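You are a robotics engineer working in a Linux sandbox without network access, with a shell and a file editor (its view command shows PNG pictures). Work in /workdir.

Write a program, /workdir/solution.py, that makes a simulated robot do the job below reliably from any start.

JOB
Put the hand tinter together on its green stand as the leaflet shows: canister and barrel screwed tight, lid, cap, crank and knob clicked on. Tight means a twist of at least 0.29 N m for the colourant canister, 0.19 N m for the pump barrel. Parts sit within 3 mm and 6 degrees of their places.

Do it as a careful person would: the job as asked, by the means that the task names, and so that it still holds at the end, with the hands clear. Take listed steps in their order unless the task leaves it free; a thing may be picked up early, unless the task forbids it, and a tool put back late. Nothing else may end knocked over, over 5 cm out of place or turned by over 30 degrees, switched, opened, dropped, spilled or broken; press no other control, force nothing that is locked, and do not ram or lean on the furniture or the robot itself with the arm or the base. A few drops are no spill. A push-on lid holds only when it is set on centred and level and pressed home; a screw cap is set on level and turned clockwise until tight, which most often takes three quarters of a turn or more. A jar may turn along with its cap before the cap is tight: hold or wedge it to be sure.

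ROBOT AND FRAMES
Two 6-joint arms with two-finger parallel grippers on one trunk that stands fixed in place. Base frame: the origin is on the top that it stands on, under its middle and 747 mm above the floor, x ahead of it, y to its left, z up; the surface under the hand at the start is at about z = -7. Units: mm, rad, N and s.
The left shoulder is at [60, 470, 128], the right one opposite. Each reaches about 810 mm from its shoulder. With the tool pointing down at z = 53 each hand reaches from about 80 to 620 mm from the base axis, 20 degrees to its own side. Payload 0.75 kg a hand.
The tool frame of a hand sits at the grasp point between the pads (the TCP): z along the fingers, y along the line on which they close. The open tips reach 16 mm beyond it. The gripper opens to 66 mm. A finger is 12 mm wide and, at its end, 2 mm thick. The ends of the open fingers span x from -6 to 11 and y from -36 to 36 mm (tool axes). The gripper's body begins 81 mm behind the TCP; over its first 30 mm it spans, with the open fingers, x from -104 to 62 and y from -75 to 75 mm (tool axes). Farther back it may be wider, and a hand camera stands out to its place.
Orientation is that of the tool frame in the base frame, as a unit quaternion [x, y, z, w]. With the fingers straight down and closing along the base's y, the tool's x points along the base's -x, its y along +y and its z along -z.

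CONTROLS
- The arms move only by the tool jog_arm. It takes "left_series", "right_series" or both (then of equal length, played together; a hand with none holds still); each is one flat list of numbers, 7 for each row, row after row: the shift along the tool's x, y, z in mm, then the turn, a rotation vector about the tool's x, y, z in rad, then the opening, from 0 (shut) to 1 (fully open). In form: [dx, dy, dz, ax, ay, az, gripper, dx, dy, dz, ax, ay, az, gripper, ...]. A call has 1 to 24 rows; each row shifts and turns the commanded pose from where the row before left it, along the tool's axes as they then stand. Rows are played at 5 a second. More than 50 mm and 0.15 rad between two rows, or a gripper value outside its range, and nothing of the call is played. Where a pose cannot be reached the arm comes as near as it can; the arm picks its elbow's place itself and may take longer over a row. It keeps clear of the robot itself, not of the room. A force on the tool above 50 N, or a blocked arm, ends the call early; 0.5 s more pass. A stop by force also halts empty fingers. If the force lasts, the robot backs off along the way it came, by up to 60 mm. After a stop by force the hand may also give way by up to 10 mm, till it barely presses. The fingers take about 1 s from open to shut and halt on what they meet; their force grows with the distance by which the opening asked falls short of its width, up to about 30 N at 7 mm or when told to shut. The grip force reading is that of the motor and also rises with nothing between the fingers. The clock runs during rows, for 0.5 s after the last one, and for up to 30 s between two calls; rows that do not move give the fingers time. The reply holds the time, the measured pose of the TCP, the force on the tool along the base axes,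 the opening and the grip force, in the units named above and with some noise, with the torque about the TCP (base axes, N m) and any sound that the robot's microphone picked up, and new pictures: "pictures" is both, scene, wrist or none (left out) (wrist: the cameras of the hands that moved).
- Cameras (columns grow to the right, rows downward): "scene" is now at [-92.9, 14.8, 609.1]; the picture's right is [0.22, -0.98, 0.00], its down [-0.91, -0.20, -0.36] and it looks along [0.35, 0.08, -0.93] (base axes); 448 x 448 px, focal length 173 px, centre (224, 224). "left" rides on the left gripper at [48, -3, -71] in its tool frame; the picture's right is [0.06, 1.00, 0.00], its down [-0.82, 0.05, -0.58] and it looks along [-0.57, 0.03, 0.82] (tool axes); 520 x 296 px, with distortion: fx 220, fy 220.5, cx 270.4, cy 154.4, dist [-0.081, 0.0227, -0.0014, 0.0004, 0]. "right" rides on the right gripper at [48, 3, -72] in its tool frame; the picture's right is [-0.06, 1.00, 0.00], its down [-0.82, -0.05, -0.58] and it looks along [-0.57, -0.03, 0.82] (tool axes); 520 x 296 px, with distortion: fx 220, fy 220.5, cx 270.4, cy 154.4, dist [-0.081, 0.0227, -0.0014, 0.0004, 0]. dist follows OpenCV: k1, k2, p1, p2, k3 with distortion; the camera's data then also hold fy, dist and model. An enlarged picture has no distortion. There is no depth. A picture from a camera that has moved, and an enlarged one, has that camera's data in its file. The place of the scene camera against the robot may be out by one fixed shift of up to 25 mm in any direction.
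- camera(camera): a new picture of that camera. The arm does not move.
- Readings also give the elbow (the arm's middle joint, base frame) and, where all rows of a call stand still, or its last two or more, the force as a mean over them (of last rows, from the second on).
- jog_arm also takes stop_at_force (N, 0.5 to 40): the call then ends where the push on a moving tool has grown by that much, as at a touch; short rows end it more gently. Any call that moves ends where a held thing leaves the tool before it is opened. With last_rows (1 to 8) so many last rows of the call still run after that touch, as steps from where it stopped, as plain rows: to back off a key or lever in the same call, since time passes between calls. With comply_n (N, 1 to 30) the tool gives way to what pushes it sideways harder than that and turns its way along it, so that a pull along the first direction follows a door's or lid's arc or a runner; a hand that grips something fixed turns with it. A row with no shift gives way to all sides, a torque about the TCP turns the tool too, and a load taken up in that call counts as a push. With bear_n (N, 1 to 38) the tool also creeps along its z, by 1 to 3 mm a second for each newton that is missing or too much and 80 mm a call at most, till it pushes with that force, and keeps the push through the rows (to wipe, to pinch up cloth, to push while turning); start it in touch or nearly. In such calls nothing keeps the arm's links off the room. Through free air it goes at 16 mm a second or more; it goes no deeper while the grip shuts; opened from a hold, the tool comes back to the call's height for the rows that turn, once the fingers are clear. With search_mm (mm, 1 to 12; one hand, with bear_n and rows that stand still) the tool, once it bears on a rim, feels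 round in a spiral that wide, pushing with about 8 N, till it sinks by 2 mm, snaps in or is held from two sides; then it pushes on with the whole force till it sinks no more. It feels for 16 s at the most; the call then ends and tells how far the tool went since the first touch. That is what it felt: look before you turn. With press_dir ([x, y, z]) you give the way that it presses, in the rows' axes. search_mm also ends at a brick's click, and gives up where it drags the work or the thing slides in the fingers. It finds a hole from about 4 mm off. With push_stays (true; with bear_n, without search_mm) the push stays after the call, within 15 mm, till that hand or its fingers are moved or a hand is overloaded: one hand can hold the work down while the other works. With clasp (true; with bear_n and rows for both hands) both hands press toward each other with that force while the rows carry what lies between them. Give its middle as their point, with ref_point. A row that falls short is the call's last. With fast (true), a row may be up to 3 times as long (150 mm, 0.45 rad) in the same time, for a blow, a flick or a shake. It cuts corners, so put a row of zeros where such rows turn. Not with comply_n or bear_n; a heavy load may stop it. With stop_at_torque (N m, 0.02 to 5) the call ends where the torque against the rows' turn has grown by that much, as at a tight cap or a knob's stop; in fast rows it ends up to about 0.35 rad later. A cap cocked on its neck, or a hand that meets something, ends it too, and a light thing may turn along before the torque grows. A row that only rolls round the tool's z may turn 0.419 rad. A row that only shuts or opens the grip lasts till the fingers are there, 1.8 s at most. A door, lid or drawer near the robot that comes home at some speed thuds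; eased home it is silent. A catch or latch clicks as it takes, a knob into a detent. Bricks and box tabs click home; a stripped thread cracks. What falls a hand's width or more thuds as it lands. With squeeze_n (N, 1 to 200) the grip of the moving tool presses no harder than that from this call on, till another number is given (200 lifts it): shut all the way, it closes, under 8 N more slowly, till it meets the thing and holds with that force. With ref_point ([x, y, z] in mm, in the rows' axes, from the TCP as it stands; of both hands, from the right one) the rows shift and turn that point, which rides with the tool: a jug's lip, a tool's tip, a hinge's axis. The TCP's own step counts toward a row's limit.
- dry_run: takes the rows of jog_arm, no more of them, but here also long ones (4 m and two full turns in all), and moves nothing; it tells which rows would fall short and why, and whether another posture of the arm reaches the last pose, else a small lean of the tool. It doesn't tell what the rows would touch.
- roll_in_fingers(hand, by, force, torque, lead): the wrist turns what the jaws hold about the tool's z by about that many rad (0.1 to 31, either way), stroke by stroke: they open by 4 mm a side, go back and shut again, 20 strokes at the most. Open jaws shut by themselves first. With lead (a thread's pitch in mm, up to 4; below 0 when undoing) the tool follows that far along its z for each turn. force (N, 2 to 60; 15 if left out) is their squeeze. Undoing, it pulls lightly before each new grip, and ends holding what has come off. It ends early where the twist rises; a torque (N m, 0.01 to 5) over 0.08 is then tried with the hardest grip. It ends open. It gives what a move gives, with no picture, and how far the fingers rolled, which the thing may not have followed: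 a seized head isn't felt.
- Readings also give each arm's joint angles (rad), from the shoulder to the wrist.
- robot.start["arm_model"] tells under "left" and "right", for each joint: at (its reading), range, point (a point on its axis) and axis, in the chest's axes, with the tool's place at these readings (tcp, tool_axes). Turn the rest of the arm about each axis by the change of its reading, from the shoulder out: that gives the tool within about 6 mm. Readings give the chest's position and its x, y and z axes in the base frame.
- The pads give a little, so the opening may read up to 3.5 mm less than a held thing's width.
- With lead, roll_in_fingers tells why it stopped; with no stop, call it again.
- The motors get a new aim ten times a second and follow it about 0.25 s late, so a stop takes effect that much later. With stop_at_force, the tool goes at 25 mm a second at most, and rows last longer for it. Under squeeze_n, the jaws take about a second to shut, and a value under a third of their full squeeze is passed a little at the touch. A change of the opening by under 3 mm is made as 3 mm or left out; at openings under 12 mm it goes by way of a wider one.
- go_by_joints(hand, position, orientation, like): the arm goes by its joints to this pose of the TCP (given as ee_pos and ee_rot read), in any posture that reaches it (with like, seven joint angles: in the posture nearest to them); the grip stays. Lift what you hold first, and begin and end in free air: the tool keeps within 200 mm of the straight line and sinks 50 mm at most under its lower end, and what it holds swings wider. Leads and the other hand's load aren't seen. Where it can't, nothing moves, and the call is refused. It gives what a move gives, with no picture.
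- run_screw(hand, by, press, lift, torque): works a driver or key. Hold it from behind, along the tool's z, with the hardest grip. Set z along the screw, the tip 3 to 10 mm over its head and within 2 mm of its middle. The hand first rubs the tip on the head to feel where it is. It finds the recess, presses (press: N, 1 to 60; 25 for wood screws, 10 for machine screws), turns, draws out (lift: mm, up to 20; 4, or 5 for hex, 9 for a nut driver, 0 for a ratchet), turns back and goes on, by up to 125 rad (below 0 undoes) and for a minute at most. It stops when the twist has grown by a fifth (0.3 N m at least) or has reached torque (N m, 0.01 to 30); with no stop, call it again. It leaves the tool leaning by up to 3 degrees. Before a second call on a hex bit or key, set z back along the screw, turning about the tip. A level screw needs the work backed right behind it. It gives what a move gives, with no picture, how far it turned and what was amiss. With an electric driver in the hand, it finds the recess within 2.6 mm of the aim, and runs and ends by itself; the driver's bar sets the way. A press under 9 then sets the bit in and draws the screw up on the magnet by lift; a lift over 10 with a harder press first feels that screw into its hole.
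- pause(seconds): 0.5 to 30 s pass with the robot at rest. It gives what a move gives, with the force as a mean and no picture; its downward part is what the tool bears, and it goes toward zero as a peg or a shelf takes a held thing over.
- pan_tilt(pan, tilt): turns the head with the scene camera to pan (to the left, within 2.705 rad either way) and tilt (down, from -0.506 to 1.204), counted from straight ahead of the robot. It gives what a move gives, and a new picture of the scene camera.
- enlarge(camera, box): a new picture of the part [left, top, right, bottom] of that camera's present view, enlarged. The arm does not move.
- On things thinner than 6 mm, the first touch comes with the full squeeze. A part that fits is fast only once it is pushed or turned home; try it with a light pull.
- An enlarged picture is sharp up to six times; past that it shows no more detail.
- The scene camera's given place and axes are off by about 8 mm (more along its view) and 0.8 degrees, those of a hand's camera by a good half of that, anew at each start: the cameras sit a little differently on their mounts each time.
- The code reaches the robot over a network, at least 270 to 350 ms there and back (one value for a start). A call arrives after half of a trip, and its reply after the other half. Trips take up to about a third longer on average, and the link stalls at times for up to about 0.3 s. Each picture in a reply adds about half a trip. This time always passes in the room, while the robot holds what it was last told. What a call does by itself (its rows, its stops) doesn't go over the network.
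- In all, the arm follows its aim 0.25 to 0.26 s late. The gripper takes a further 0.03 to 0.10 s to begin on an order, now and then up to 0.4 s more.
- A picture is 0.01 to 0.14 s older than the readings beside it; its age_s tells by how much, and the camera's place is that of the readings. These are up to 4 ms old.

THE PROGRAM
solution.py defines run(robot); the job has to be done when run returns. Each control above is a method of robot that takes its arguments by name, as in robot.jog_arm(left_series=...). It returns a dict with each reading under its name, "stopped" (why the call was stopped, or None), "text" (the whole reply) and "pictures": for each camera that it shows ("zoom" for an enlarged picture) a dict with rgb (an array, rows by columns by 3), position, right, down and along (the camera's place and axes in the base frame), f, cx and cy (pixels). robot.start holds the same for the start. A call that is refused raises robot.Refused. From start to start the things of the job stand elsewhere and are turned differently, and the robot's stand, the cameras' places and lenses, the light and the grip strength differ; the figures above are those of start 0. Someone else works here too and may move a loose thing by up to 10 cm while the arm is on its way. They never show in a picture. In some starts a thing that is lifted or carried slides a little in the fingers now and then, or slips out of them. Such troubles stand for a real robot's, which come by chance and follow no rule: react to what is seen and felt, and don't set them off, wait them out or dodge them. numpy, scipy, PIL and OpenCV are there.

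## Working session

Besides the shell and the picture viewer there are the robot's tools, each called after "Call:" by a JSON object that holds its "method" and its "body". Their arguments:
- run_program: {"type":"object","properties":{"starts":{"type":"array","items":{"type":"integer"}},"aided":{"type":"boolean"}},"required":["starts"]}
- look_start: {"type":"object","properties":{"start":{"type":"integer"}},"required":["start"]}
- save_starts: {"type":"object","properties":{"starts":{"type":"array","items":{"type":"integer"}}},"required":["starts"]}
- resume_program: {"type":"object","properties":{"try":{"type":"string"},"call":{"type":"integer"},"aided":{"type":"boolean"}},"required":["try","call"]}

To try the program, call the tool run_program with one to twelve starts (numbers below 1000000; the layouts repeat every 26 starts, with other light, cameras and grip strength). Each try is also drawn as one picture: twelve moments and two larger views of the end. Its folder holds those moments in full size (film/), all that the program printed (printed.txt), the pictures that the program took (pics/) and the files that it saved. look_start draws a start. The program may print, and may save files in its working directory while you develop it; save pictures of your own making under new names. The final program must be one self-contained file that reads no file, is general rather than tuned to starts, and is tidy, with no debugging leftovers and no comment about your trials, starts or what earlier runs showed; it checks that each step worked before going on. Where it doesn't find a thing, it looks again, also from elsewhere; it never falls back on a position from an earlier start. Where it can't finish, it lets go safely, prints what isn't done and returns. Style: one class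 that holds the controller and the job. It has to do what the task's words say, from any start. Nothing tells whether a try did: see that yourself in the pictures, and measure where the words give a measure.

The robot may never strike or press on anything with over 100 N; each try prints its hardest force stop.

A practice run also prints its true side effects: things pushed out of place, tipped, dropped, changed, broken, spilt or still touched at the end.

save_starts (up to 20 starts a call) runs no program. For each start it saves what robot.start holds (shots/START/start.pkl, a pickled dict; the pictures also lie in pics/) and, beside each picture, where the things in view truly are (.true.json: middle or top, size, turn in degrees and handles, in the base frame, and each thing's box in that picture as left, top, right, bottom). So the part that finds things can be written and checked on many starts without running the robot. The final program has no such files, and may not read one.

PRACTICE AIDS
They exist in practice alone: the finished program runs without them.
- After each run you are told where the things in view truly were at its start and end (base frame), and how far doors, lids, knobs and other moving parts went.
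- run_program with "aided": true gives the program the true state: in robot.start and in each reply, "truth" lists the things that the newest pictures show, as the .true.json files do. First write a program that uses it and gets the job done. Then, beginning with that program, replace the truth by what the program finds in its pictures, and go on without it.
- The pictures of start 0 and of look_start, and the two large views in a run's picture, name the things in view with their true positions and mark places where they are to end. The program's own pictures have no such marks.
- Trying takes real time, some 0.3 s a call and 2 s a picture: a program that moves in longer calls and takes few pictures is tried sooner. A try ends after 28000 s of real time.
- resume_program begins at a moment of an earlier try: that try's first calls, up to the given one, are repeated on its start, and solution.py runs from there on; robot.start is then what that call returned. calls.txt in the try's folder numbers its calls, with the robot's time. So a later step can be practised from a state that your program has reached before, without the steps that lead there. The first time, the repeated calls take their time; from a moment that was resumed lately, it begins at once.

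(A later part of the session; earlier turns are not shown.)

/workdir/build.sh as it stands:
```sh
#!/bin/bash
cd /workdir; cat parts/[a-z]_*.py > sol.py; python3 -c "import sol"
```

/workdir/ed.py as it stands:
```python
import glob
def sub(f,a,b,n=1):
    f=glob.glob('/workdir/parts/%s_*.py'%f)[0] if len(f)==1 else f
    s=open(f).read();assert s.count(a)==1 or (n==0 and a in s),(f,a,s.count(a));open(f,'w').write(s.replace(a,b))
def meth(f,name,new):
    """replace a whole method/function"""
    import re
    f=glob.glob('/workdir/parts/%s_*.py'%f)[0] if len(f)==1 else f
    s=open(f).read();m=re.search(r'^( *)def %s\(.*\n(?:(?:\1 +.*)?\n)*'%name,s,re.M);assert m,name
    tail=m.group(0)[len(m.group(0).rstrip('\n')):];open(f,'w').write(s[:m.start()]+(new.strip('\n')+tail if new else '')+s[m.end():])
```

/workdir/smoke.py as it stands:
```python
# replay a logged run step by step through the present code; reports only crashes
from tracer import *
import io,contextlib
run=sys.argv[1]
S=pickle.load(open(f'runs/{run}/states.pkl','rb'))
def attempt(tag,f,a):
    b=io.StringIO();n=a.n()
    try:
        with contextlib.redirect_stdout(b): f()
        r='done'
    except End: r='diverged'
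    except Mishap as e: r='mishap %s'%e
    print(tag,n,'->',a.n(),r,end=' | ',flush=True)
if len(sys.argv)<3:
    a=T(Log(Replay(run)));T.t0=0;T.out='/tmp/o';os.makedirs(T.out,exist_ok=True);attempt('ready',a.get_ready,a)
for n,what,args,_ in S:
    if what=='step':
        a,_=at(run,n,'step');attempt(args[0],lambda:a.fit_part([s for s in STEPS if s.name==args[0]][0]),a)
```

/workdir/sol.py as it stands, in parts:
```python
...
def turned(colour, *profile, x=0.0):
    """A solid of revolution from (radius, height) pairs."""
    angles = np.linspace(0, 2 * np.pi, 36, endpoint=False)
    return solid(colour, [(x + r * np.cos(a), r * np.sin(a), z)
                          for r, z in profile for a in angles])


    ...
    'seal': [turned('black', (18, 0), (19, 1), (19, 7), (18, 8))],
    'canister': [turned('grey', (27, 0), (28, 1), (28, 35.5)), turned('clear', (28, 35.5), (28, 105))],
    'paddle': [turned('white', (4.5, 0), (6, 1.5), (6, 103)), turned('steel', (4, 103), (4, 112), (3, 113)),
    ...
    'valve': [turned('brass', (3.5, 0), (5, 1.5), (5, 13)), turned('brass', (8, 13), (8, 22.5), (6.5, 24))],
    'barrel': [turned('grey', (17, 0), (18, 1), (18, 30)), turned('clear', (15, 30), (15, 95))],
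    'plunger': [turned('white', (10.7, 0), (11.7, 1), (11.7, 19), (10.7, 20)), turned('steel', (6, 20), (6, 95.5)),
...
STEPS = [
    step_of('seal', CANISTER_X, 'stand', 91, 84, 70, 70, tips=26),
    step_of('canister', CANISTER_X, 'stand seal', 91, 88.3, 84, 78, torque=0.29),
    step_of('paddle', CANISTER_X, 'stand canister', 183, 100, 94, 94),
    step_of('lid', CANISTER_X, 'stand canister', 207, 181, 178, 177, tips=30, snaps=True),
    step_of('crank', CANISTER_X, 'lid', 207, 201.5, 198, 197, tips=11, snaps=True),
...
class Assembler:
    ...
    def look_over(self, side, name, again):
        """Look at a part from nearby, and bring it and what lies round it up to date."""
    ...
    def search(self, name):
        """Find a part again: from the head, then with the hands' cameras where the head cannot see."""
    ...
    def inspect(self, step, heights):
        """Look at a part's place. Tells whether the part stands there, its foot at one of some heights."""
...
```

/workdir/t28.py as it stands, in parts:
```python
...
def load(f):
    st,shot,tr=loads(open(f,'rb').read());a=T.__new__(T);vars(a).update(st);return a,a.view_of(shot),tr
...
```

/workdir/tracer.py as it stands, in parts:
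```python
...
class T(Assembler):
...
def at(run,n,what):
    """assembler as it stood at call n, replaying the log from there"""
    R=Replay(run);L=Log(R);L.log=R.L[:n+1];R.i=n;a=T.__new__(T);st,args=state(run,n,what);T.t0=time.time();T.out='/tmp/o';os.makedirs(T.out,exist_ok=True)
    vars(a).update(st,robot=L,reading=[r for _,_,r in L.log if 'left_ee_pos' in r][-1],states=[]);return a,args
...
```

```bash
cd /workdir; cat > e3.py <<'E'
from ed import *
sub('b',"(28, 35.5)), turned('clear', (28, 35.5)","(28, 38)), turned('clear', (28, 38)")
sub('b',"(18, 30)), turned('clear', (15, 30)","(18, 28)), turned('clear', (15, 28)")
sub('b',"91, 88.3, 84, 78","91, 88, 84, 78")
E
python3 e3.py; ./build.sh; cat > t59.py <<'E'
import sys,tracer,sol,re
from tracer import *
T.keep=lambda *a:None;T.pic=lambda *a:None;S={s.name:s for s in STEPS};O={}
for run in sys.argv[1:]:
    s=open(f'runs/{run}/trace.txt').read()
    for n,what,args,_ in pickle.load(open(f'runs/{run}/states.pkl','rb')):
        nm=[x for x in args if isinstance(x,str) and x in('canister','barrel','paddle','cap')]
        if what in('inspect','look_over') and nm and (what=='inspect' or nm[0] in('canister','barrel')):
            old=re.search(r'^ *%d t\d+ +(?:inspect|look) (\w+) r(\S+)'%(n+1),s,re.M)
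            if not old: continue
            a,_=at(run,n,what);out=[];a.say=lambda *x:out.append(' '.join(map(str,x)))
            try: a.inspect(S[nm[0]],args[1]) if what=='inspect' else a.look_over(*args)
            except End: continue
            new=re.search(r'(?:inspect|look) (\w+) r(\S+)',out[-1])
            if not new or new.group(1)!=old.group(1) or float(new.group(2))<float(old.group(2))-.2: print('DIFF',run,n,nm,old.groups(),out[-1])
            if new: O.setdefault((what,nm[0]),[]).append((float(old.group(2)),float(new.group(2))))
for k,v in O.items(): print(k,len(v),'mean %.2f -> %.2f'%tuple(np.mean(v,0)),'min %.2f -> %.2f'%tuple(np.min(v,0)))
E
(timeout 400 ./py t59.py $(ls runs | grep -E '^066_' | head -6) > /tmp/a.txt 2>&1 & timeout 400 ./py t59.py $(ls runs | grep -E '^066_' | tail -6) > /tmp/b.txt 2>&1; wait); cat /tmp/a.txt /tmp/b.txt | sed 's/  */ /g' | cut -c1-190; timeout 150 ./py smoke.py 066_start140 x 2>&1 | tail -4 | cut -c1-150; diff good_067.py sol.py | grep '^>' | cut -c1-150 | head -60
```

```text
('look_over', 'canister') 12 mean 0.97 -> 1.16 min 0.80 -> 0.89
('inspect', 'canister') 12 mean 1.07 -> 1.33 min 0.95 -> 1.16
('inspect', 'paddle') 6 mean 1.12 -> 1.12 min 1.09 -> 1.09
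('look_over', 'barrel') 16 mean 1.13 -> 1.19 min 0.89 -> 0.91
('inspect', 'barrel') 10 mean 1.23 -> 1.38 min 0.98 -> 1.21
('inspect', 'cap') 4 mean 1.16 -> 1.16 min 1.12 -> 1.11
('look_over', 'canister') 10 mean 1.01 -> 1.20 min 0.68 -> 0.67
('inspect', 'canister') 13 mean 0.99 -> 1.25 min 0.65 -> 0.91
('inspect', 'paddle') 6 mean 1.09 -> 1.08 min 1.02 -> 1.01
('look_over', 'barrel') 21 mean 1.10 -> 1.14 min 0.73 -> 0.81
('inspect', 'barrel') 12 mean 1.24 -> 1.40 min 0.94 -> 1.04
('inspect', 'cap') 5 mean 1.11 -> 1.11 min 0.94 -> 0.95
seal 60 -> 107 done | canister 107 -> 142 diverged | paddle 181 -> 246 done | lid 246 -> 298 done | crank 298 -> 307 diverged | valve 350 -> 437 done 
>     'canister': [turned('grey', (27, 0), (28, 1), (28, 38)), turned('clear', (28, 38), (28, 105))],
>     'barrel': [turned('grey', (17, 0), (18, 1), (18, 28)), turned('clear', (15, 28), (15, 95))],
>     'plunger': [turned('white', (10.7, 0), (11.7, 1), (11.7, 19), (10.7, 20)), turned('steel', (6, 20), (6, 95.5)),
>                 turned('steel', (4, 95.5), (4, 105), (3, 106))],
>           'plunger': kind_of([turned('white', (1, 0), (11.7, 16), (11, 20)), *SHAPES['plunger'][1:]], 'white', 18, 0.6, 0)}
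>     'plunger': kind_of(SHAPES['plunger'], 'white', 20, 0.78, 0, 94.2, step=5),
>     step_of('canister', CANISTER_X, 'stand seal', 91, 88, 84, 78, torque=0.29),
>     step_of('plunger', PUMP_X, 'stand barrel', 165, 163.2, 98, 98, tips=36),
>              'paddle': [(90, 0, 78)], 'barrel': [(92.6,)], 'plunger': [(94.2,)], 'knob': [(70,), (90,)]}.get(name, [(90,)])
>         tips = shift(*-top) @ self.pressing_pose(step, top, home, pose[:3, 2])
>         self.travel('left', shift(*top + 36 * Z) @ tips)
>         if stiff:
>             top = apply(self.check_lean(step, pose), height * Z)
>             home = self.on_stand(step.x, step.home + height)[:3, 3]
>         if self.come_down('left', shift(*top + 5 * Z) @ tips, stop_at_force=BUMP):
>         goal = shift(*home) @ tips
>         if stiff:
>             self.take_end(step, shift(*top) @ tips)
>             forces = [7] * int(norm((home - top)[:2]) / STEERING[0]) + forces  # lightly, until it stands upright
>             if stiff and self.reading['left_width'] < 4:
>                 raise Mishap('it is not between the fingers')
> 
>     def take_end(self, step, tool):
>         """Shut the fingers on the thin end of a rod. Their width tells whether they are too high or too low."""
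>         for _ in range(4):
>             self.grip('left', 0, squeeze_n=FULL_SQUEEZE)
>             width = self.reading['left_width']
>             if 4 < width < 9:
>                 return
>             self.grip('left', step.tips)
>             self.glide('left', shift(0, 0, (self.tool('left') - tool)[2, 3] + (-5 if width < 9 else 5)) @ tool, 2.5)
>         raise Mishap('it is not between the fingers')
> 
>     def check_lean(self, step, pose):
>         """Measure from close above the pose of a rod that stands stuck by its foot."""
>         solids, foot = SHAPES[step.name], (inv(self.on_stand(step.x, 0)) @ pose)[2, 3]
>         view = self.look_at_column(step, foot)
>         self.check_base(step, view, [body(solids, pose)])
>         starts = [self.on_stand(step.x, foot + 6) @ turn(X, a) @ turn(Y, b) @ shift(0, 0, -6)
>                   for a, b in product(np.arange(-12, 13, 3) * DEG, repeat=2)]
>         fit = max((refine(view, body(solids, start), list(self.mounted.values()), [2, 2, 0.7, 0.04, 0.04, 0.01], 4)
>                    for start in (pose, *starts)), key=lambda other: (other.support + other.all_round) * other.shown)
>         return fit.pose if fit.support > 0.45 else pose
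```

```bash
cd /workdir; cp sol.py cand_073.py; cp sol.py solution.py; grep -n -E '^import|^from|open\(' solution.py; awk 'length>130' solution.py | wc -l
```

```text
7:import re
8:from contextlib import contextmanager, suppress
9:from functools import lru_cache
10:from itertools import groupby, product
11:from types import SimpleNamespace as Record
13:import cv2
14:import numpy as np
15:from numpy.linalg import inv, norm
16:from scipy.ndimage import gaussian_filter1d
17:from scipy.optimize import least_squares
18:from scipy.spatial import ConvexHull, cKDTree
19:from scipy.spatial.transform import Rotation
0
```

Call:
{"method": "run_program", "body": {"starts": [5024,5025,5026,5027,5028,5029,5030,5031,5032,5033,5034,5035]}}

```text
start 5024: the program ran to its end; ended at 1727 s after 1059 calls; force stops 0; side effects: none; picture: runs/073_start5024/film.png
truly, at the start (base frame, mm): canister seal middle [378.0, 391.0, -6.0], turned -45.0 degrees; stirring paddle middle [334.0, 81.0, 51.0], turned -105.0 degrees; pump plunger middle [317.0, 18.0, 47.0], turned -105.0 degrees; dose collar middle [163.0, 30.0, -3.0], turned 167.0 degrees; colourant canister middle [415.0, 236.0, 18.0], turned -68.0 degrees; canister lid middle [363.0, 517.0, -1.0], turned -118.0 degrees; stirring crank middle [222.0, 451.0, -1.0], turned -8.0 degrees; pump barrel middle [96.0, 130.0, 7.0], turned -86.0 degrees; barrel cap middle [223.0, 333.0, -1.0], turned 132.0 degrees; plunger knob middle [382.0, 158.0, 3.0], turned -139.0 degrees; leaflet middle [427.0, -568.0, 123.0], turned -105.0 degrees; teal t-shirt middle [252.0, -307.0, 22.0], its own corners (two of the hem, then the upper outer ends) [[174.0, -291.0, -8.0], [246.0, -301.0, -9.0], [275.0, -414.0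, -9.0], [218.0, -218.0, -9.0]], the middle of its top edge [327.0, -349.0, -5.0], 20% lying open
truly, at the end (base frame, mm): canister seal middle [285.0, 294.0, 64.0], turned -59.0 degrees; stirring paddle middle [286.0, 294.0, 142.0], turned -102.0 degrees; pump plunger middle [265.0, 212.0, 141.0], turned -135.0 degrees; dose collar middle [265.0, 212.0, 173.0], turned -134.0 degrees; colourant canister middle [286.0, 295.0, 121.0], turned -48.0 degrees; canister lid middle [286.0, 295.0, 176.0], turned 168.0 degrees; stirring crank middle [282.0, 279.0, 201.0], turned -104.0 degrees; pump barrel middle [265.0, 213.0, 108.0], turned -165.0 degrees; barrel cap middle [265.0, 213.0, 158.0], turned 147.0 degrees; plunger knob middle [265.0, 212.0, 197.0], turned -124.0 degrees; leaflet middle [427.0, -568.0, 123.0], turned -105.0 degrees; teal t-shirt middle [252.0, -307.0, 22.0], its own corners (two of the hem, then the upper outer ends) [[174.0, -291.0, -8.0], [246.0, -301.0, -9.0], [275.0, -414.0, -9.0], [218.0, -218.0, -9.0]], the middle of its top edge [327.0, -349.0, -5.0], 20% lying open
While fitting the paddle: it does not sit on its place

start 5025: the program ran to its end; ended at 1285 s after 751 calls; force stops 0; side effects: none; picture: runs/073_start5025/film.png
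truly, at the start (base frame, mm): canister seal middle [280.0, 365.0, -3.0], turned 78.0 degrees; stirring paddle middle [362.0, 74.0, 53.0], turned -84.0 degrees; pump plunger middle [368.0, 9.0, 50.0], turned -84.0 degrees; dose collar middle [106.0, -116.0, 0.0], turned 92.0 degrees; colourant canister middle [266.0, 508.0, 21.0], turned 175.0 degrees; canister lid middle [42.0, 306.0, 1.0], turned 112.0 degrees; stirring crank middle [362.0, 276.0, 1.0], turned 140.0 degrees; pump barrel middle [226.0, 18.0, 10.0], turned -142.0 degrees; barrel cap middle [165.0, -81.0, 1.0], turned -136.0 degrees; plunger knob middle [427.0, 105.0, 6.0], turned 60.0 degrees; teal t-shirt middle [418.0, -318.0, 24.0], its own corners (two of the hem, then the upper outer ends) [[340.0, -330.0, -6.0], [411.0, -315.0, -6.0], [477.0, -411.0, -6.0], [356.0, -247.0, -6.0]], the middle of its top edge [504.0, -332.0, -2.0], 20% lying open; leaflet middle [673.0, -503.0, 125.0], turned -84.0 degrees; leaflet middle [622.0, 286.0, 125.0], turned -87.0 degrees
truly, at the end (base frame, mm): canister seal middle [244.0, 258.0, 67.0], turned 81.0 degrees; stirring paddle middle [243.0, 258.0, 144.0], turned -84.0 degrees; pump plunger middle [252.0, 174.0, 144.0], turned -113.0 degrees; dose collar middle [252.0, 174.0, 176.0], turned 68.0 degrees; colourant canister middle [243.0, 258.0, 123.0], turned 109.0 degrees; canister lid middle [243.0, 258.0, 178.0], turned 88.0 degrees; stirring crank middle [245.0, 243.0, 203.0], turned -85.0 degrees; pump barrel middle [252.0, 174.0, 110.0], turned -175.0 degrees; barrel cap middle [252.0, 174.0, 160.0], turned -86.0 degrees; plunger knob middle [252.0, 174.0, 200.0], turned 81.0 degrees; teal t-shirt middle [418.0, -318.0, 24.0], its own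 corners (two of the hem, then the upper outer ends) [[340.0, -330.0, -6.0], [411.0, -315.0, -6.0], [477.0, -411.0, -6.0], [356.0, -247.0, -6.0]], the middle of its top edge [504.0, -332.0, -2.0], 20% lying open

start 5026: the program ran to its end; ended at 1575 s after 927 calls; force stops 0; side effects: none; picture: runs/073_start5026/film.png
truly, at the start (base frame, mm): canister seal middle [123.0, 131.0, -4.0], turned 170.0 degrees; stirring paddle middle [339.0, -43.0, 52.0], turned -95.0 degrees; pump plunger middle [333.0, -108.0, 49.0], turned -95.0 degrees; dose collar middle [270.0, -232.0, -1.0], turned 83.0 degrees; colourant canister middle [62.0, 271.0, 20.0], turned 39.0 degrees; canister lid middle [304.0, 306.0, 0.0], turned 134.0 degrees; stirring crank middle [351.0, 93.0, 1.0], turned 53.0 degrees; pump barrel middle [122.0, -37.0, 9.0], turned -106.0 degrees; barrel cap middle [420.0, 148.0, 0.0], turned 25.0 degrees; plunger knob middle [373.0, 23.0, 5.0], turned 120.0 degrees; leaflet middle [601.0, 96.0, 124.0], turned -108.0 degrees; teal t-shirt middle [323.0, -439.0, 24.0], its own corners (two of the hem, then the upper outer ends) [[244.0, -437.0, -7.0], [316.0, -434.0, -7.0], [363.0, -541.0, -7.0], [275.0, -358.0, -7.0]], the middle of its top edge [404.0, -468.0, -3.0], 20% lying open
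truly, at the end (base frame, mm): stirring paddle middle [256.0, 160.0, 143.0], turned -96.0 degrees; pump plunger middle [249.0, 75.0, 143.0], turned -50.0 degrees; dose collar middle [249.0, 75.0, 175.0], turned 135.0 degrees; colourant canister middle [256.0, 160.0, 122.0], turned 83.0 degrees; canister lid middle [256.0, 160.0, 177.0], turned 143.0 degrees; stirring crank middle [255.0, 144.0, 202.0], turned -94.0 degrees; pump barrel middle [249.0, 75.0, 109.0], turned 39.0 degrees; barrel cap middle [249.0, 75.0, 159.0], turned 21.0 degrees; plunger knob middle [249.0, 75.0, 199.0], turned 85.0 degrees; teal t-shirt middle [323.0, -439.0, 24.0], its own corners (two of the hem, then the upper outer ends) [[244.0, -437.0, -7.0], [316.0, -434.0, -7.0], [363.0, -541.0, -7.0], [275.0, -358.0, -7.0]], the middle of its top edge [404.0, -468.0, -3.0], 20% lying open; leaflet middle [539.0, -668.0, 124.0], turned -95.0 degrees

start 5027: the program ran to its end; ended at 1360 s after 797 calls; force stops 0; side effects: none; picture: runs/073_start5027/film.png
truly, at the start (base frame, mm): canister seal middle [367.0, 266.0, -5.0], turned 7.0 degrees; stirring paddle middle [352.0, -5.0, 52.0], turned -92.0 degrees; pump valve middle [404.0, 202.0, 3.0], turned 74.0 degrees; pump plunger middle [350.0, -70.0, 48.0], turned -92.0 degrees; dose collar middle [76.0, -70.0, -2.0], turned -143.0 degrees; colourant canister middle [107.0, 180.0, 19.0], turned 91.0 degrees; canister lid middle [142.0, 308.0, 0.0], turned -145.0 degrees; stirring crank middle [348.0, 159.0, 0.0], turned -154.0 degrees; pump barrel middle [438.0, -118.0, 8.0], turned 105.0 degrees; barrel cap middle [257.0, -195.0, 0.0], turned 94.0 degrees; plunger knob middle [422.0, 47.0, 4.0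], turned -147.0 degrees; teal t-shirt middle [359.0, -401.0, 23.0], its own corners (two of the hem, then the upper outer ends) [[279.0, -404.0, -7.0], [352.0, -397.0, -8.0], [405.0, -501.0, -8.0], [306.0, -323.0, -8.0]], the middle of its top edge [442.0, -426.0, -4.0], 20% lying open; leaflet middle [588.0, -617.0, 124.0], turned -92.0 degrees; leaflet middle [622.0, 65.0, 124.0], turned -91.0 degrees
truly, at the end (base frame, mm): canister seal middle [257.0, 192.0, 65.0], turned 3.0 degrees; stirring paddle middle [257.0, 192.0, 143.0], turned -88.0 degrees; pump valve middle [255.0, 107.0, 74.0], turned 27.0 degrees; pump plunger middle [255.0, 107.0, 142.0], turned -2.0 degrees; dose collar middle [255.0, 107.0, 174.0], turned -54.0 degrees; colourant canister middle [257.0, 193.0, 122.0], turned 53.0 degrees; canister lid middle [257.0, 193.0, 177.0], turned -87.0 degrees; stirring crank middle [257.0, 177.0, 202.0], turned -93.0 degrees; pump barrel middle [255.0, 108.0, 109.0], turned -152.0 degrees; barrel cap middle [255.0, 108.0, 159.0], turned 167.0 degrees; plunger knob middle [255.0, 107.0, 198.0], turned 168.0 degrees; teal t-shirt middle [359.0, -401.0, 23.0], its own corners (two of the hem, then the upper outer ends) [[279.0, -404.0, -7.0], [352.0, -397.0, -8.0], [405.0, -501.0, -8.0], [306.0, -323.0, -8.0]], the middle of its top edge [442.0, -426.0, -4.0], 20% lying open; leaflet middle [588.0, -617.0, 124.0], turned -92.0 degrees

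start 5028: the program ran to its end; ended at 1720 s after 920 calls; force stops 0; side effects: none; picture: runs/073_start5028/film.png
truly, at the start (base frame, mm): canister seal middle [157.0, 67.0, -3.0], turned 17.0 degrees; stirring paddle middle [371.0, -5.0, 54.0], turned -91.0 degrees; pump valve middle [514.0, -37.0, 5.0], turned -67.0 degrees; pump plunger middle [370.0, -70.0, 50.0], turned -91.0 degrees; dose collar middle [466.0, 7.0, 0.0], turned -105.0 degrees; colourant canister middle [313.0, 314.0, 21.0], turned 137.0 degrees; canister lid middle [430.0, 250.0, 2.0], turned -5.0 degrees; stirring crank middle [382.0, 493.0, 2.0], turned 146.0 degrees; pump barrel middle [96.0, -25.0, 10.0], turned -114.0 degrees; barrel cap middle [144.0, 232.0, 2.0], turned -7.0 degrees; plunger knob middle [236.0, -99.0, 6.0], turned -4.0 degrees; leaflet middle [637.0, 243.0, 126.0], turned -86.0 degrees; teal t-shirt middle [385.0, -401.0, 25.0], its own corners (two of the hem, then the upper outer ends) [[306.0, -404.0, -5.0], [378.0, -396.0, -6.0], [433.0, -499.0, -6.0], [331.0, -323.0, -6.0]], the middle of its top edge [468.0, -424.0, -2.0], 20% lying open
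truly, at the end (base frame, mm): stirring paddle middle [273.0, 191.0, 145.0], turned -90.0 degrees; pump plunger middle [272.0, 106.0, 144.0], turned -62.0 degrees; dose collar middle [273.0, 106.0, 176.0], turned -120.0 degrees; colourant canister middle [273.0, 191.0, 124.0], turned -60.0 degrees; canister lid middle [273.0, 191.0, 179.0], turned -50.0 degrees; stirring crank middle [273.0, 176.0, 204.0], turned -90.0 degrees; pump barrel middle [272.0, 106.0, 111.0], turned -105.0 degrees; barrel cap middle [272.0, 106.0, 161.0], turned 48.0 degrees; plunger knob middle [272.0, 106.0, 200.0], turned 42.0 degrees; teal t-shirt middle [385.0, -401.0, 25.0], its own corners (two of the hem, then the upper outer ends) [[306.0, -404.0, -5.0], [378.0, -396.0, -6.0], [433.0, -499.0, -6.0], [331.0, -323.0, -6.0]], the middle of its top edge [468.0, -424.0, -2.0], 20% lying open
While fitting the seal: it slipped out of the fingers

start 5029: the program ran to its end; ended at 1404 s after 836 calls; force stops 0; side effects: none; picture: runs/073_start5029/film.png
truly, at the start (base frame, mm): canister seal middle [398.0, 290.0, 3.0], turned 154.0 degrees; stirring paddle middle [363.0, -26.0, 59.0], turned -96.0 degrees; pump valve middle [373.0, 38.0, 11.0], turned 70.0 degrees; pump plunger middle [356.0, -91.0, 56.0], turned -96.0 degrees; dose collar middle [452.0, 141.0, 6.0], turned -110.0 degrees; colourant canister middle [181.0, 23.0, 27.0], turned 103.0 degrees; canister lid middle [340.0, 452.0, 7.0], turned 115.0 degrees; stirring crank middle [195.0, 375.0, 8.0], turned 118.0 degrees; pump barrel middle [251.0, -110.0, 16.0], turned -128.0 degrees; barrel cap middle [204.0, 289.0, 7.0], turned -21.0 degrees; plunger knob middle [388.0, 172.0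, 12.0], turned -139.0 degrees; teal t-shirt middle [338.0, -422.0, 31.0], its own corners (two of the hem, then the upper outer ends) [[259.0, -418.0, 0.0], [331.0, -417.0, 0.0], [376.0, -525.0, 0.0], [292.0, -339.0, 0.0]], the middle of its top edge [419.0, -453.0, 4.0], 20% lying open; leaflet middle [550.0, -655.0, 131.0], turned -96.0 degrees
truly, at the end (base frame, mm): canister seal middle [285.0, 178.0, 73.0], turned 152.0 degrees; stirring paddle middle [284.0, 178.0, 150.0], turned -96.0 degrees; pump valve middle [275.0, 94.0, 82.0], turned -99.0 degrees; pump plunger middle [275.0, 94.0, 150.0], turned -56.0 degrees; dose collar middle [275.0, 94.0, 182.0], turned -115.0 degrees; colourant canister middle [284.0, 178.0, 129.0], turned 34.0 degrees; canister lid middle [284.0, 178.0, 184.0], turned 107.0 degrees; stirring crank middle [283.0, 163.0, 209.0], turned -96.0 degrees; pump barrel middle [275.0, 94.0, 116.0], turned 39.0 degrees; barrel cap middle [275.0, 94.0, 166.0], turned 34.0 degrees; plunger knob middle [275.0, 94.0, 206.0], turned -130.0 degrees; teal t-shirt middle [338.0, -422.0, 31.0], its own corners (two of the hem, then the upper outer ends) [[259.0, -418.0, 0.0], [331.0, -417.0, 0.0], [376.0, -525.0, 0.0], [292.0, -339.0, 0.0]], the middle of its top edge [419.0, -453.0, 4.0], 20% lying open; leaflet middle [550.0, -655.0, 131.0], turned -96.0 degrees
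While fitting the lid: the grip missed

start 5030: the program ran to its end; ended at 1501 s after 834 calls; force stops 0; side effects: none; picture: runs/073_start5030/film.png
truly, at the start (base frame, mm): canister seal middle [101.0, 231.0, -2.0], turned 116.0 degrees; stirring paddle middle [372.0, 64.0, 55.0], turned -93.0 degrees; pump plunger middle [369.0, -1.0, 51.0], turned -93.0 degrees; dose collar middle [176.0, 178.0, 1.0], turned -146.0 degrees; colourant canister middle [441.0, 231.0, 22.0], turned -88.0 degrees; canister lid middle [153.0, 316.0, 3.0], turned -166.0 degrees; stirring crank middle [371.0, 392.0, 3.0], turned -26.0 degrees; pump barrel middle [377.0, -136.0, 12.0], turned 127.0 degrees; barrel cap middle [439.0, -59.0, 3.0], turned -3.0 degrees; plunger knob middle [256.0, -133.0, 7.0], turned -1.0 degrees; teal t-shirt middle [370.0, -332.0, 26.0], its own corners (two of the hem, then the upper outer ends) [[291.0, -333.0, -4.0], [363.0, -328.0, -4.0], [414.0, -433.0, -5.0], [319.0, -253.0, -5.0]], the middle of its top edge [453.0, -359.0, -1.0], 20% lying open; leaflet middle [595.0, -553.0, 127.0], turned -93.0 degrees
truly, at the end (base frame, mm): stirring paddle middle [282.0, 263.0, 146.0], turned -93.0 degrees; pump plunger middle [278.0, 179.0, 146.0], turned -60.0 degrees; dose collar middle [278.0, 178.0, 178.0], turned -74.0 degrees; colourant canister middle [282.0, 263.0, 125.0], turned -115.0 degrees; canister lid middle [282.0, 263.0, 180.0], turned 176.0 degrees; stirring crank middle [282.0, 248.0, 205.0], turned -93.0 degrees; pump barrel middle [278.0, 179.0, 112.0], turned -122.0 degrees; barrel cap middle [278.0, 179.0, 162.0], turned 40.0 degrees; plunger knob middle [278.0, 179.0, 202.0], turned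 -20.0 degrees; teal t-shirt middle [370.0, -332.0, 26.0], its own corners (two of the hem, then the upper outer ends) [[291.0, -333.0, -4.0], [363.0, -328.0, -4.0], [414.0, -433.0, -5.0], [319.0, -253.0, -5.0]], the middle of its top edge [453.0, -359.0, -1.0], 20% lying open; leaflet middle [595.0, -553.0, 127.0], turned -93.0 degrees
While fitting the seal: it slipped out of the fingers

start 5031: the program ran to its end; ended at 1334 s after 797 calls; force stops 0; side effects: none; picture: runs/073_start5031/film.png
truly, at the start (base frame, mm): canister seal middle [248.0, 111.0, 1.0], turned 64.0 degrees; stirring paddle middle [359.0, 66.0, 58.0], turned -98.0 degrees; pump valve middle [163.0, 169.0, 9.0], turned 11.0 degrees; pump plunger middle [350.0, 2.0, 54.0], turned -98.0 degrees; dose collar middle [84.0, 75.0, 4.0], turned 59.0 degrees; colourant canister middle [83.0, 303.0, 25.0], turned -105.0 degrees; canister lid middle [446.0, 516.0, 6.0], turned 5.0 degrees; stirring crank middle [415.0, 152.0, 6.0], turned 178.0 degrees; pump barrel middle [247.0, 5.0, 14.0], turned -119.0 degrees; barrel cap middle [174.0, 290.0, 6.0], turned 18.0 degrees; plunger knob middle [269.0, -90.0, 10.0], turned -7.0 degrees; leaflet middle [527.0, -568.0, 130.0], turned -98.0 degrees; teal t-shirt middle [322.0, -328.0, 29.0], its own corners (two of the hem, then the upper outer ends) [[243.0, -322.0, -2.0], [316.0, -323.0, -2.0], [357.0, -432.0, -2.0], [278.0, -244.0, -2.0]], the middle of its top edge [402.0, -362.0, 2.0], 20% lying open; leaflet middle [650.0, 177.0, 130.0], turned -103.0 degrees
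truly, at the end (base frame, mm): stirring paddle middle [286.0, 273.0, 149.0], turned -98.0 degrees; pump plunger middle [275.0, 189.0, 148.0], turned -136.0 degrees; dose collar middle [275.0, 189.0, 180.0], turned 140.0 degrees; colourant canister middle [286.0, 273.0, 128.0], turned 46.0 degrees; canister lid middle [286.0, 273.0, 183.0], turned -5.0 degrees; stirring crank middle [284.0, 258.0, 208.0], turned -98.0 degrees; pump barrel middle [275.0, 189.0, 115.0], turned -171.0 degrees; barrel cap middle [275.0, 189.0, 165.0], turned 10.0 degrees; plunger knob middle [275.0, 189.0, 204.0], turned -30.0 degrees; leaflet middle [527.0, -568.0, 130.0], turned -98.0 degrees; teal t-shirt middle [322.0, -328.0, 29.0], its own corners (two of the hem, then the upper outer ends) [[243.0, -322.0, -2.0], [316.0, -323.0, -2.0], [357.0, -432.0, -2.0], [278.0, -244.0, -2.0]], the middle of its top edge [402.0, -362.0, 2.0], 20% lying open; folded teal t-shirt middle [190.0, -889.0, 28.0], turned -97.0 degrees
While fitting the lid: the grip missed

start 5032: the program ran to its end; ended at 1537 s after 874 calls; force stops 0; side effects: none; picture: runs/073_start5032/film.png
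truly, at the start (base frame, mm): canister seal middle [150.0, 107.0, 4.0], turned 53.0 degrees; stirring paddle middle [374.0, -19.0, 60.0], turned -90.0 degrees; pump valve middle [297.0, -160.0, 12.0], turned -171.0 degrees; pump plunger middle [374.0, -84.0, 57.0], turned -90.0 degrees; dose collar middle [95.0, 229.0, 7.0], turned 36.0 degrees; colourant canister middle [294.0, 395.0, 28.0], turned 12.0 degrees; canister lid middle [470.0, 414.0, 8.0], turned 92.0 degrees; stirring crank middle [158.0, 225.0, 8.0], turned -156.0 degrees; pump barrel middle [136.0, -112.0, 17.0], turned -77.0 degrees; barrel cap middle [289.0, -86.0, 8.0], turned -159.0 degrees; plunger knob middle [228.0, 19.0, 13.0], turned 71.0 degrees; leaflet middle [558.0, 82.0, 132.0], turned -79.0 degrees; teal t-shirt middle [394.0, -414.0, 31.0], its own corners (two of the hem, then the upper outer ends) [[315.0, -420.0, 1.0], [387.0, -411.0, 1.0], [443.0, -513.0, 1.0], [338.0, -338.0, 1.0]], the middle of its top edge [477.0, -437.0, 5.0], 20% lying open
truly, at the end (base frame, mm): stirring paddle middle [273.0, 175.0, 151.0], turned -92.0 degrees; pump plunger middle [273.0, 90.0, 151.0], turned -42.0 degrees; dose collar middle [273.0, 90.0, 183.0], turned 108.0 degrees; colourant canister middle [273.0, 176.0, 130.0], turned 45.0 degrees; canister lid middle [273.0, 176.0, 185.0], turned 76.0 degrees; stirring crank middle [273.0, 160.0, 210.0], turned -90.0 degrees; pump barrel middle [273.0, 91.0, 117.0], turned 4.0 degrees; barrel cap middle [273.0, 91.0, 167.0], turned -86.0 degrees; plunger knob middle [273.0, 90.0, 207.0], turned 57.0 degrees; teal t-shirt middle [394.0, -414.0, 31.0], its own corners (two of the hem, then the upper outer ends) [[315.0, -420.0, 1.0],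 [387.0, -411.0, 1.0], [443.0, -513.0, 1.0], [338.0, -338.0, 1.0]], the middle of its top edge [477.0, -437.0, 5.0], 20% lying open
While fitting the seal: the grip missed

start 5033: the program ran to its end; ended at 1445 s after 841 calls; force stops 0; side effects: none; picture: runs/073_start5033/film.png
truly, at the start (base frame, mm): canister seal middle [266.0, 448.0, -5.0], turned -44.0 degrees; stirring paddle middle [347.0, 44.0, 52.0], turned -83.0 degrees; pump valve middle [428.0, 173.0, 3.0], turned 99.0 degrees; pump plunger middle [354.0, -21.0, 48.0], turned -83.0 degrees; dose collar middle [424.0, 220.0, -2.0], turned -55.0 degrees; colourant canister middle [224.0, 29.0, 19.0], turned -179.0 degrees; canister lid middle [392.0, 309.0, 0.0], turned -129.0 degrees; stirring crank middle [202.0, 363.0, 0.0], turned -137.0 degrees; pump barrel middle [220.0, -177.0, 8.0], turned -132.0 degrees; barrel cap middle [448.0, -19.0, 0.0], turned -136.0 degrees; plunger knob middle [147.0, 172.0, 4.0], turned 137.0 degrees; teal t-shirt middle [411.0, -347.0, 23.0], its own corners (two of the hem, then the upper outer ends) [[333.0, -361.0, -7.0], [404.0, -344.0, -8.0], [472.0, -439.0, -8.0], [348.0, -277.0, -8.0]], the middle of its top edge [497.0, -360.0, -4.0], 20% lying open; leaflet middle [670.0, -527.0, 124.0], turned -83.0 degrees; leaflet middle [617.0, 175.0, 124.0], turned -83.0 degrees
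truly, at the end (base frame, mm): stirring paddle middle [224.0, 225.0, 143.0], turned -84.0 degrees; pump valve middle [234.0, 141.0, 74.0], turned 91.0 degrees; pump plunger middle [234.0, 141.0, 142.0], turned -61.0 degrees; dose collar middle [234.0, 141.0, 174.0], turned -106.0 degrees; colourant canister middle [224.0, 225.0, 122.0], turned -175.0 degrees; canister lid middle [224.0, 225.0, 177.0], turned -166.0 degrees; stirring crank middle [226.0, 210.0, 202.0], turned -83.0 degrees; pump barrel middle [234.0, 141.0, 109.0], turned 49.0 degrees; barrel cap middle [234.0, 141.0, 159.0], turned 95.0 degrees; plunger knob middle [234.0, 141.0, 198.0], turned 128.0 degrees; teal t-shirt middle [411.0, -347.0, 23.0], its own corners (two of the hem, then the upper outer ends) [[333.0, -361.0, -7.0], [404.0, -344.0, -8.0], [472.0, -439.0, -8.0], [348.0, -277.0, -8.0]], the middle of its top edge [497.0, -360.0, -4.0], 20% lying open

start 5034: the program ran to its end; ended at 1486 s after 869 calls; force stops 0; side effects: none; picture: runs/073_start5034/film.png
truly, at the start (base frame, mm): canister seal middle [239.0, 363.0, -5.0], turned -37.0 degrees; stirring paddle middle [341.0, 52.0, 52.0], turned -81.0 degrees; pump valve middle [451.0, 32.0, 3.0], turned 115.0 degrees; pump plunger middle [351.0, -12.0, 48.0], turned -81.0 degrees; dose collar middle [125.0, 120.0, -2.0], turned 47.0 degrees; colourant canister middle [328.0, 191.0, 19.0], turned 107.0 degrees; canister lid middle [233.0, 479.0, 0.0], turned -159.0 degrees; stirring crank middle [104.0, 240.0, 0.0], turned -89.0 degrees; pump barrel middle [457.0, -118.0, 8.0], turned -168.0 degrees; barrel cap middle [241.0, 3.0, 0.0], turned 86.0 degrees; plunger knob middle [114.0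, 18.0, 4.0], turned 53.0 degrees; teal t-shirt middle [422.0, -335.0, 23.0], its own corners (two of the hem, then the upper outer ends) [[345.0, -353.0, -7.0], [414.0, -332.0, -8.0], [486.0, -424.0, -8.0], [355.0, -268.0, -8.0]], the middle of its top edge [508.0, -344.0, -4.0], 20% lying open; leaflet middle [688.0, -504.0, 124.0], turned -81.0 degrees; leaflet middle [566.0, 273.0, 124.0], turned -77.0 degrees
truly, at the end (base frame, mm): stirring paddle middle [211.0, 228.0, 143.0], turned -80.0 degrees; pump valve middle [224.0, 145.0, 74.0], turned 19.0 degrees; pump plunger middle [224.0, 145.0, 142.0], turned -100.0 degrees; dose collar middle [224.0, 145.0, 174.0], turned 101.0 degrees; colourant canister middle [211.0, 229.0, 122.0], turned 50.0 degrees; canister lid middle [211.0, 229.0, 177.0], turned -149.0 degrees; stirring crank middle [213.0, 213.0, 202.0], turned -81.0 degrees; pump barrel middle [224.0, 145.0, 109.0], turned 87.0 degrees; barrel cap middle [224.0, 145.0, 159.0], turned 96.0 degrees; plunger knob middle [224.0, 145.0, 198.0], turned 80.0 degrees; teal t-shirt middle [422.0, -335.0, 23.0], its own corners (two of the hem, then the upper outer ends) [[345.0, -353.0, -7.0], [414.0, -332.0, -8.0], [486.0, -424.0, -8.0], [355.0, -268.0, -8.0]], the middle of its top edge [508.0, -344.0, -4.0], 20% lying open

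start 5035: the program ran to its end; ended at 1386 s after 786 calls; force stops 0; side effects: none; picture: runs/073_start5035/film.png
truly, at the start (base frame, mm): canister seal middle [382.0, 116.0, 2.0], turned 66.0 degrees; stirring paddle middle [336.0, -8.0, 58.0], turned -96.0 degrees; pump valve middle [174.0, -91.0, 10.0], turned 149.0 degrees; pump plunger middle [330.0, -73.0, 55.0], turned -96.0 degrees; dose collar middle [375.0, 52.0, 5.0], turned 158.0 degrees; colourant canister middle [495.0, 445.0, 26.0], turned 120.0 degrees; canister lid middle [378.0, 400.0, 6.0], turned -30.0 degrees; stirring crank middle [159.0, 358.0, 7.0], turned 51.0 degrees; pump barrel middle [245.0, -39.0, 15.0], turned -120.0 degrees; barrel cap middle [234.0, 290.0, 6.0], turned -158.0 degrees; plunger knob middle [134.0, 154.0, 11.0], turned 66.0 degrees; teal t-shirt middle [315.0, -403.0, 30.0], its own corners (two of the hem, then the upper outer ends) [[236.0, -400.0, -1.0], [309.0, -399.0, -1.0], [355.0, -506.0, -1.0], [268.0, -322.0, -1.0]], the middle of its top edge [397.0, -434.0, 3.0], 20% lying open; leaflet middle [529.0, -635.0, 130.0], turned -96.0 degrees; leaflet middle [619.0, 37.0, 130.0], turned -96.0 degrees
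truly, at the end (base frame, mm): canister seal middle [256.0, 196.0, 72.0], turned 30.0 degrees; stirring paddle middle [256.0, 196.0, 149.0], turned -95.0 degrees; pump plunger middle [248.0, 111.0, 149.0], turned -11.0 degrees; dose collar middle [248.0, 112.0, 181.0], turned 153.0 degrees; colourant canister middle [256.0, 196.0, 128.0], turned 164.0 degrees; canister lid middle [256.0, 196.0, 183.0], turned -66.0 degrees; stirring crank middle [254.0, 180.0, 208.0], turned -96.0 degrees; pump barrel middle [248.0, 111.0, 115.0], turned 161.0 degrees; barrel cap middle [248.0, 111.0, 165.0], turned -149.0 degrees; plunger knob middle [248.0, 111.0, 205.0], turned 77.0 degrees; teal t-shirt middle [315.0, -403.0, 30.0], its own corners (two of the hem, then the upper outer ends) [[236.0, -400.0, -1.0], [309.0, -399.0, -1.0], [355.0, -506.0, -1.0], [268.0, -322.0, -1.0]], the middle of its top edge [397.0, -434.0, 3.0], 20% lying open; leaflet middle [529.0, -635.0, 130.0], turned -96.0 degrees
```

```bash
cd /workdir && cmp solution.py cand_073.py && echo same && python3 -c "import ast;ast.parse(open('solution.py').read());print('parses')"
```

```text
same
parses
```

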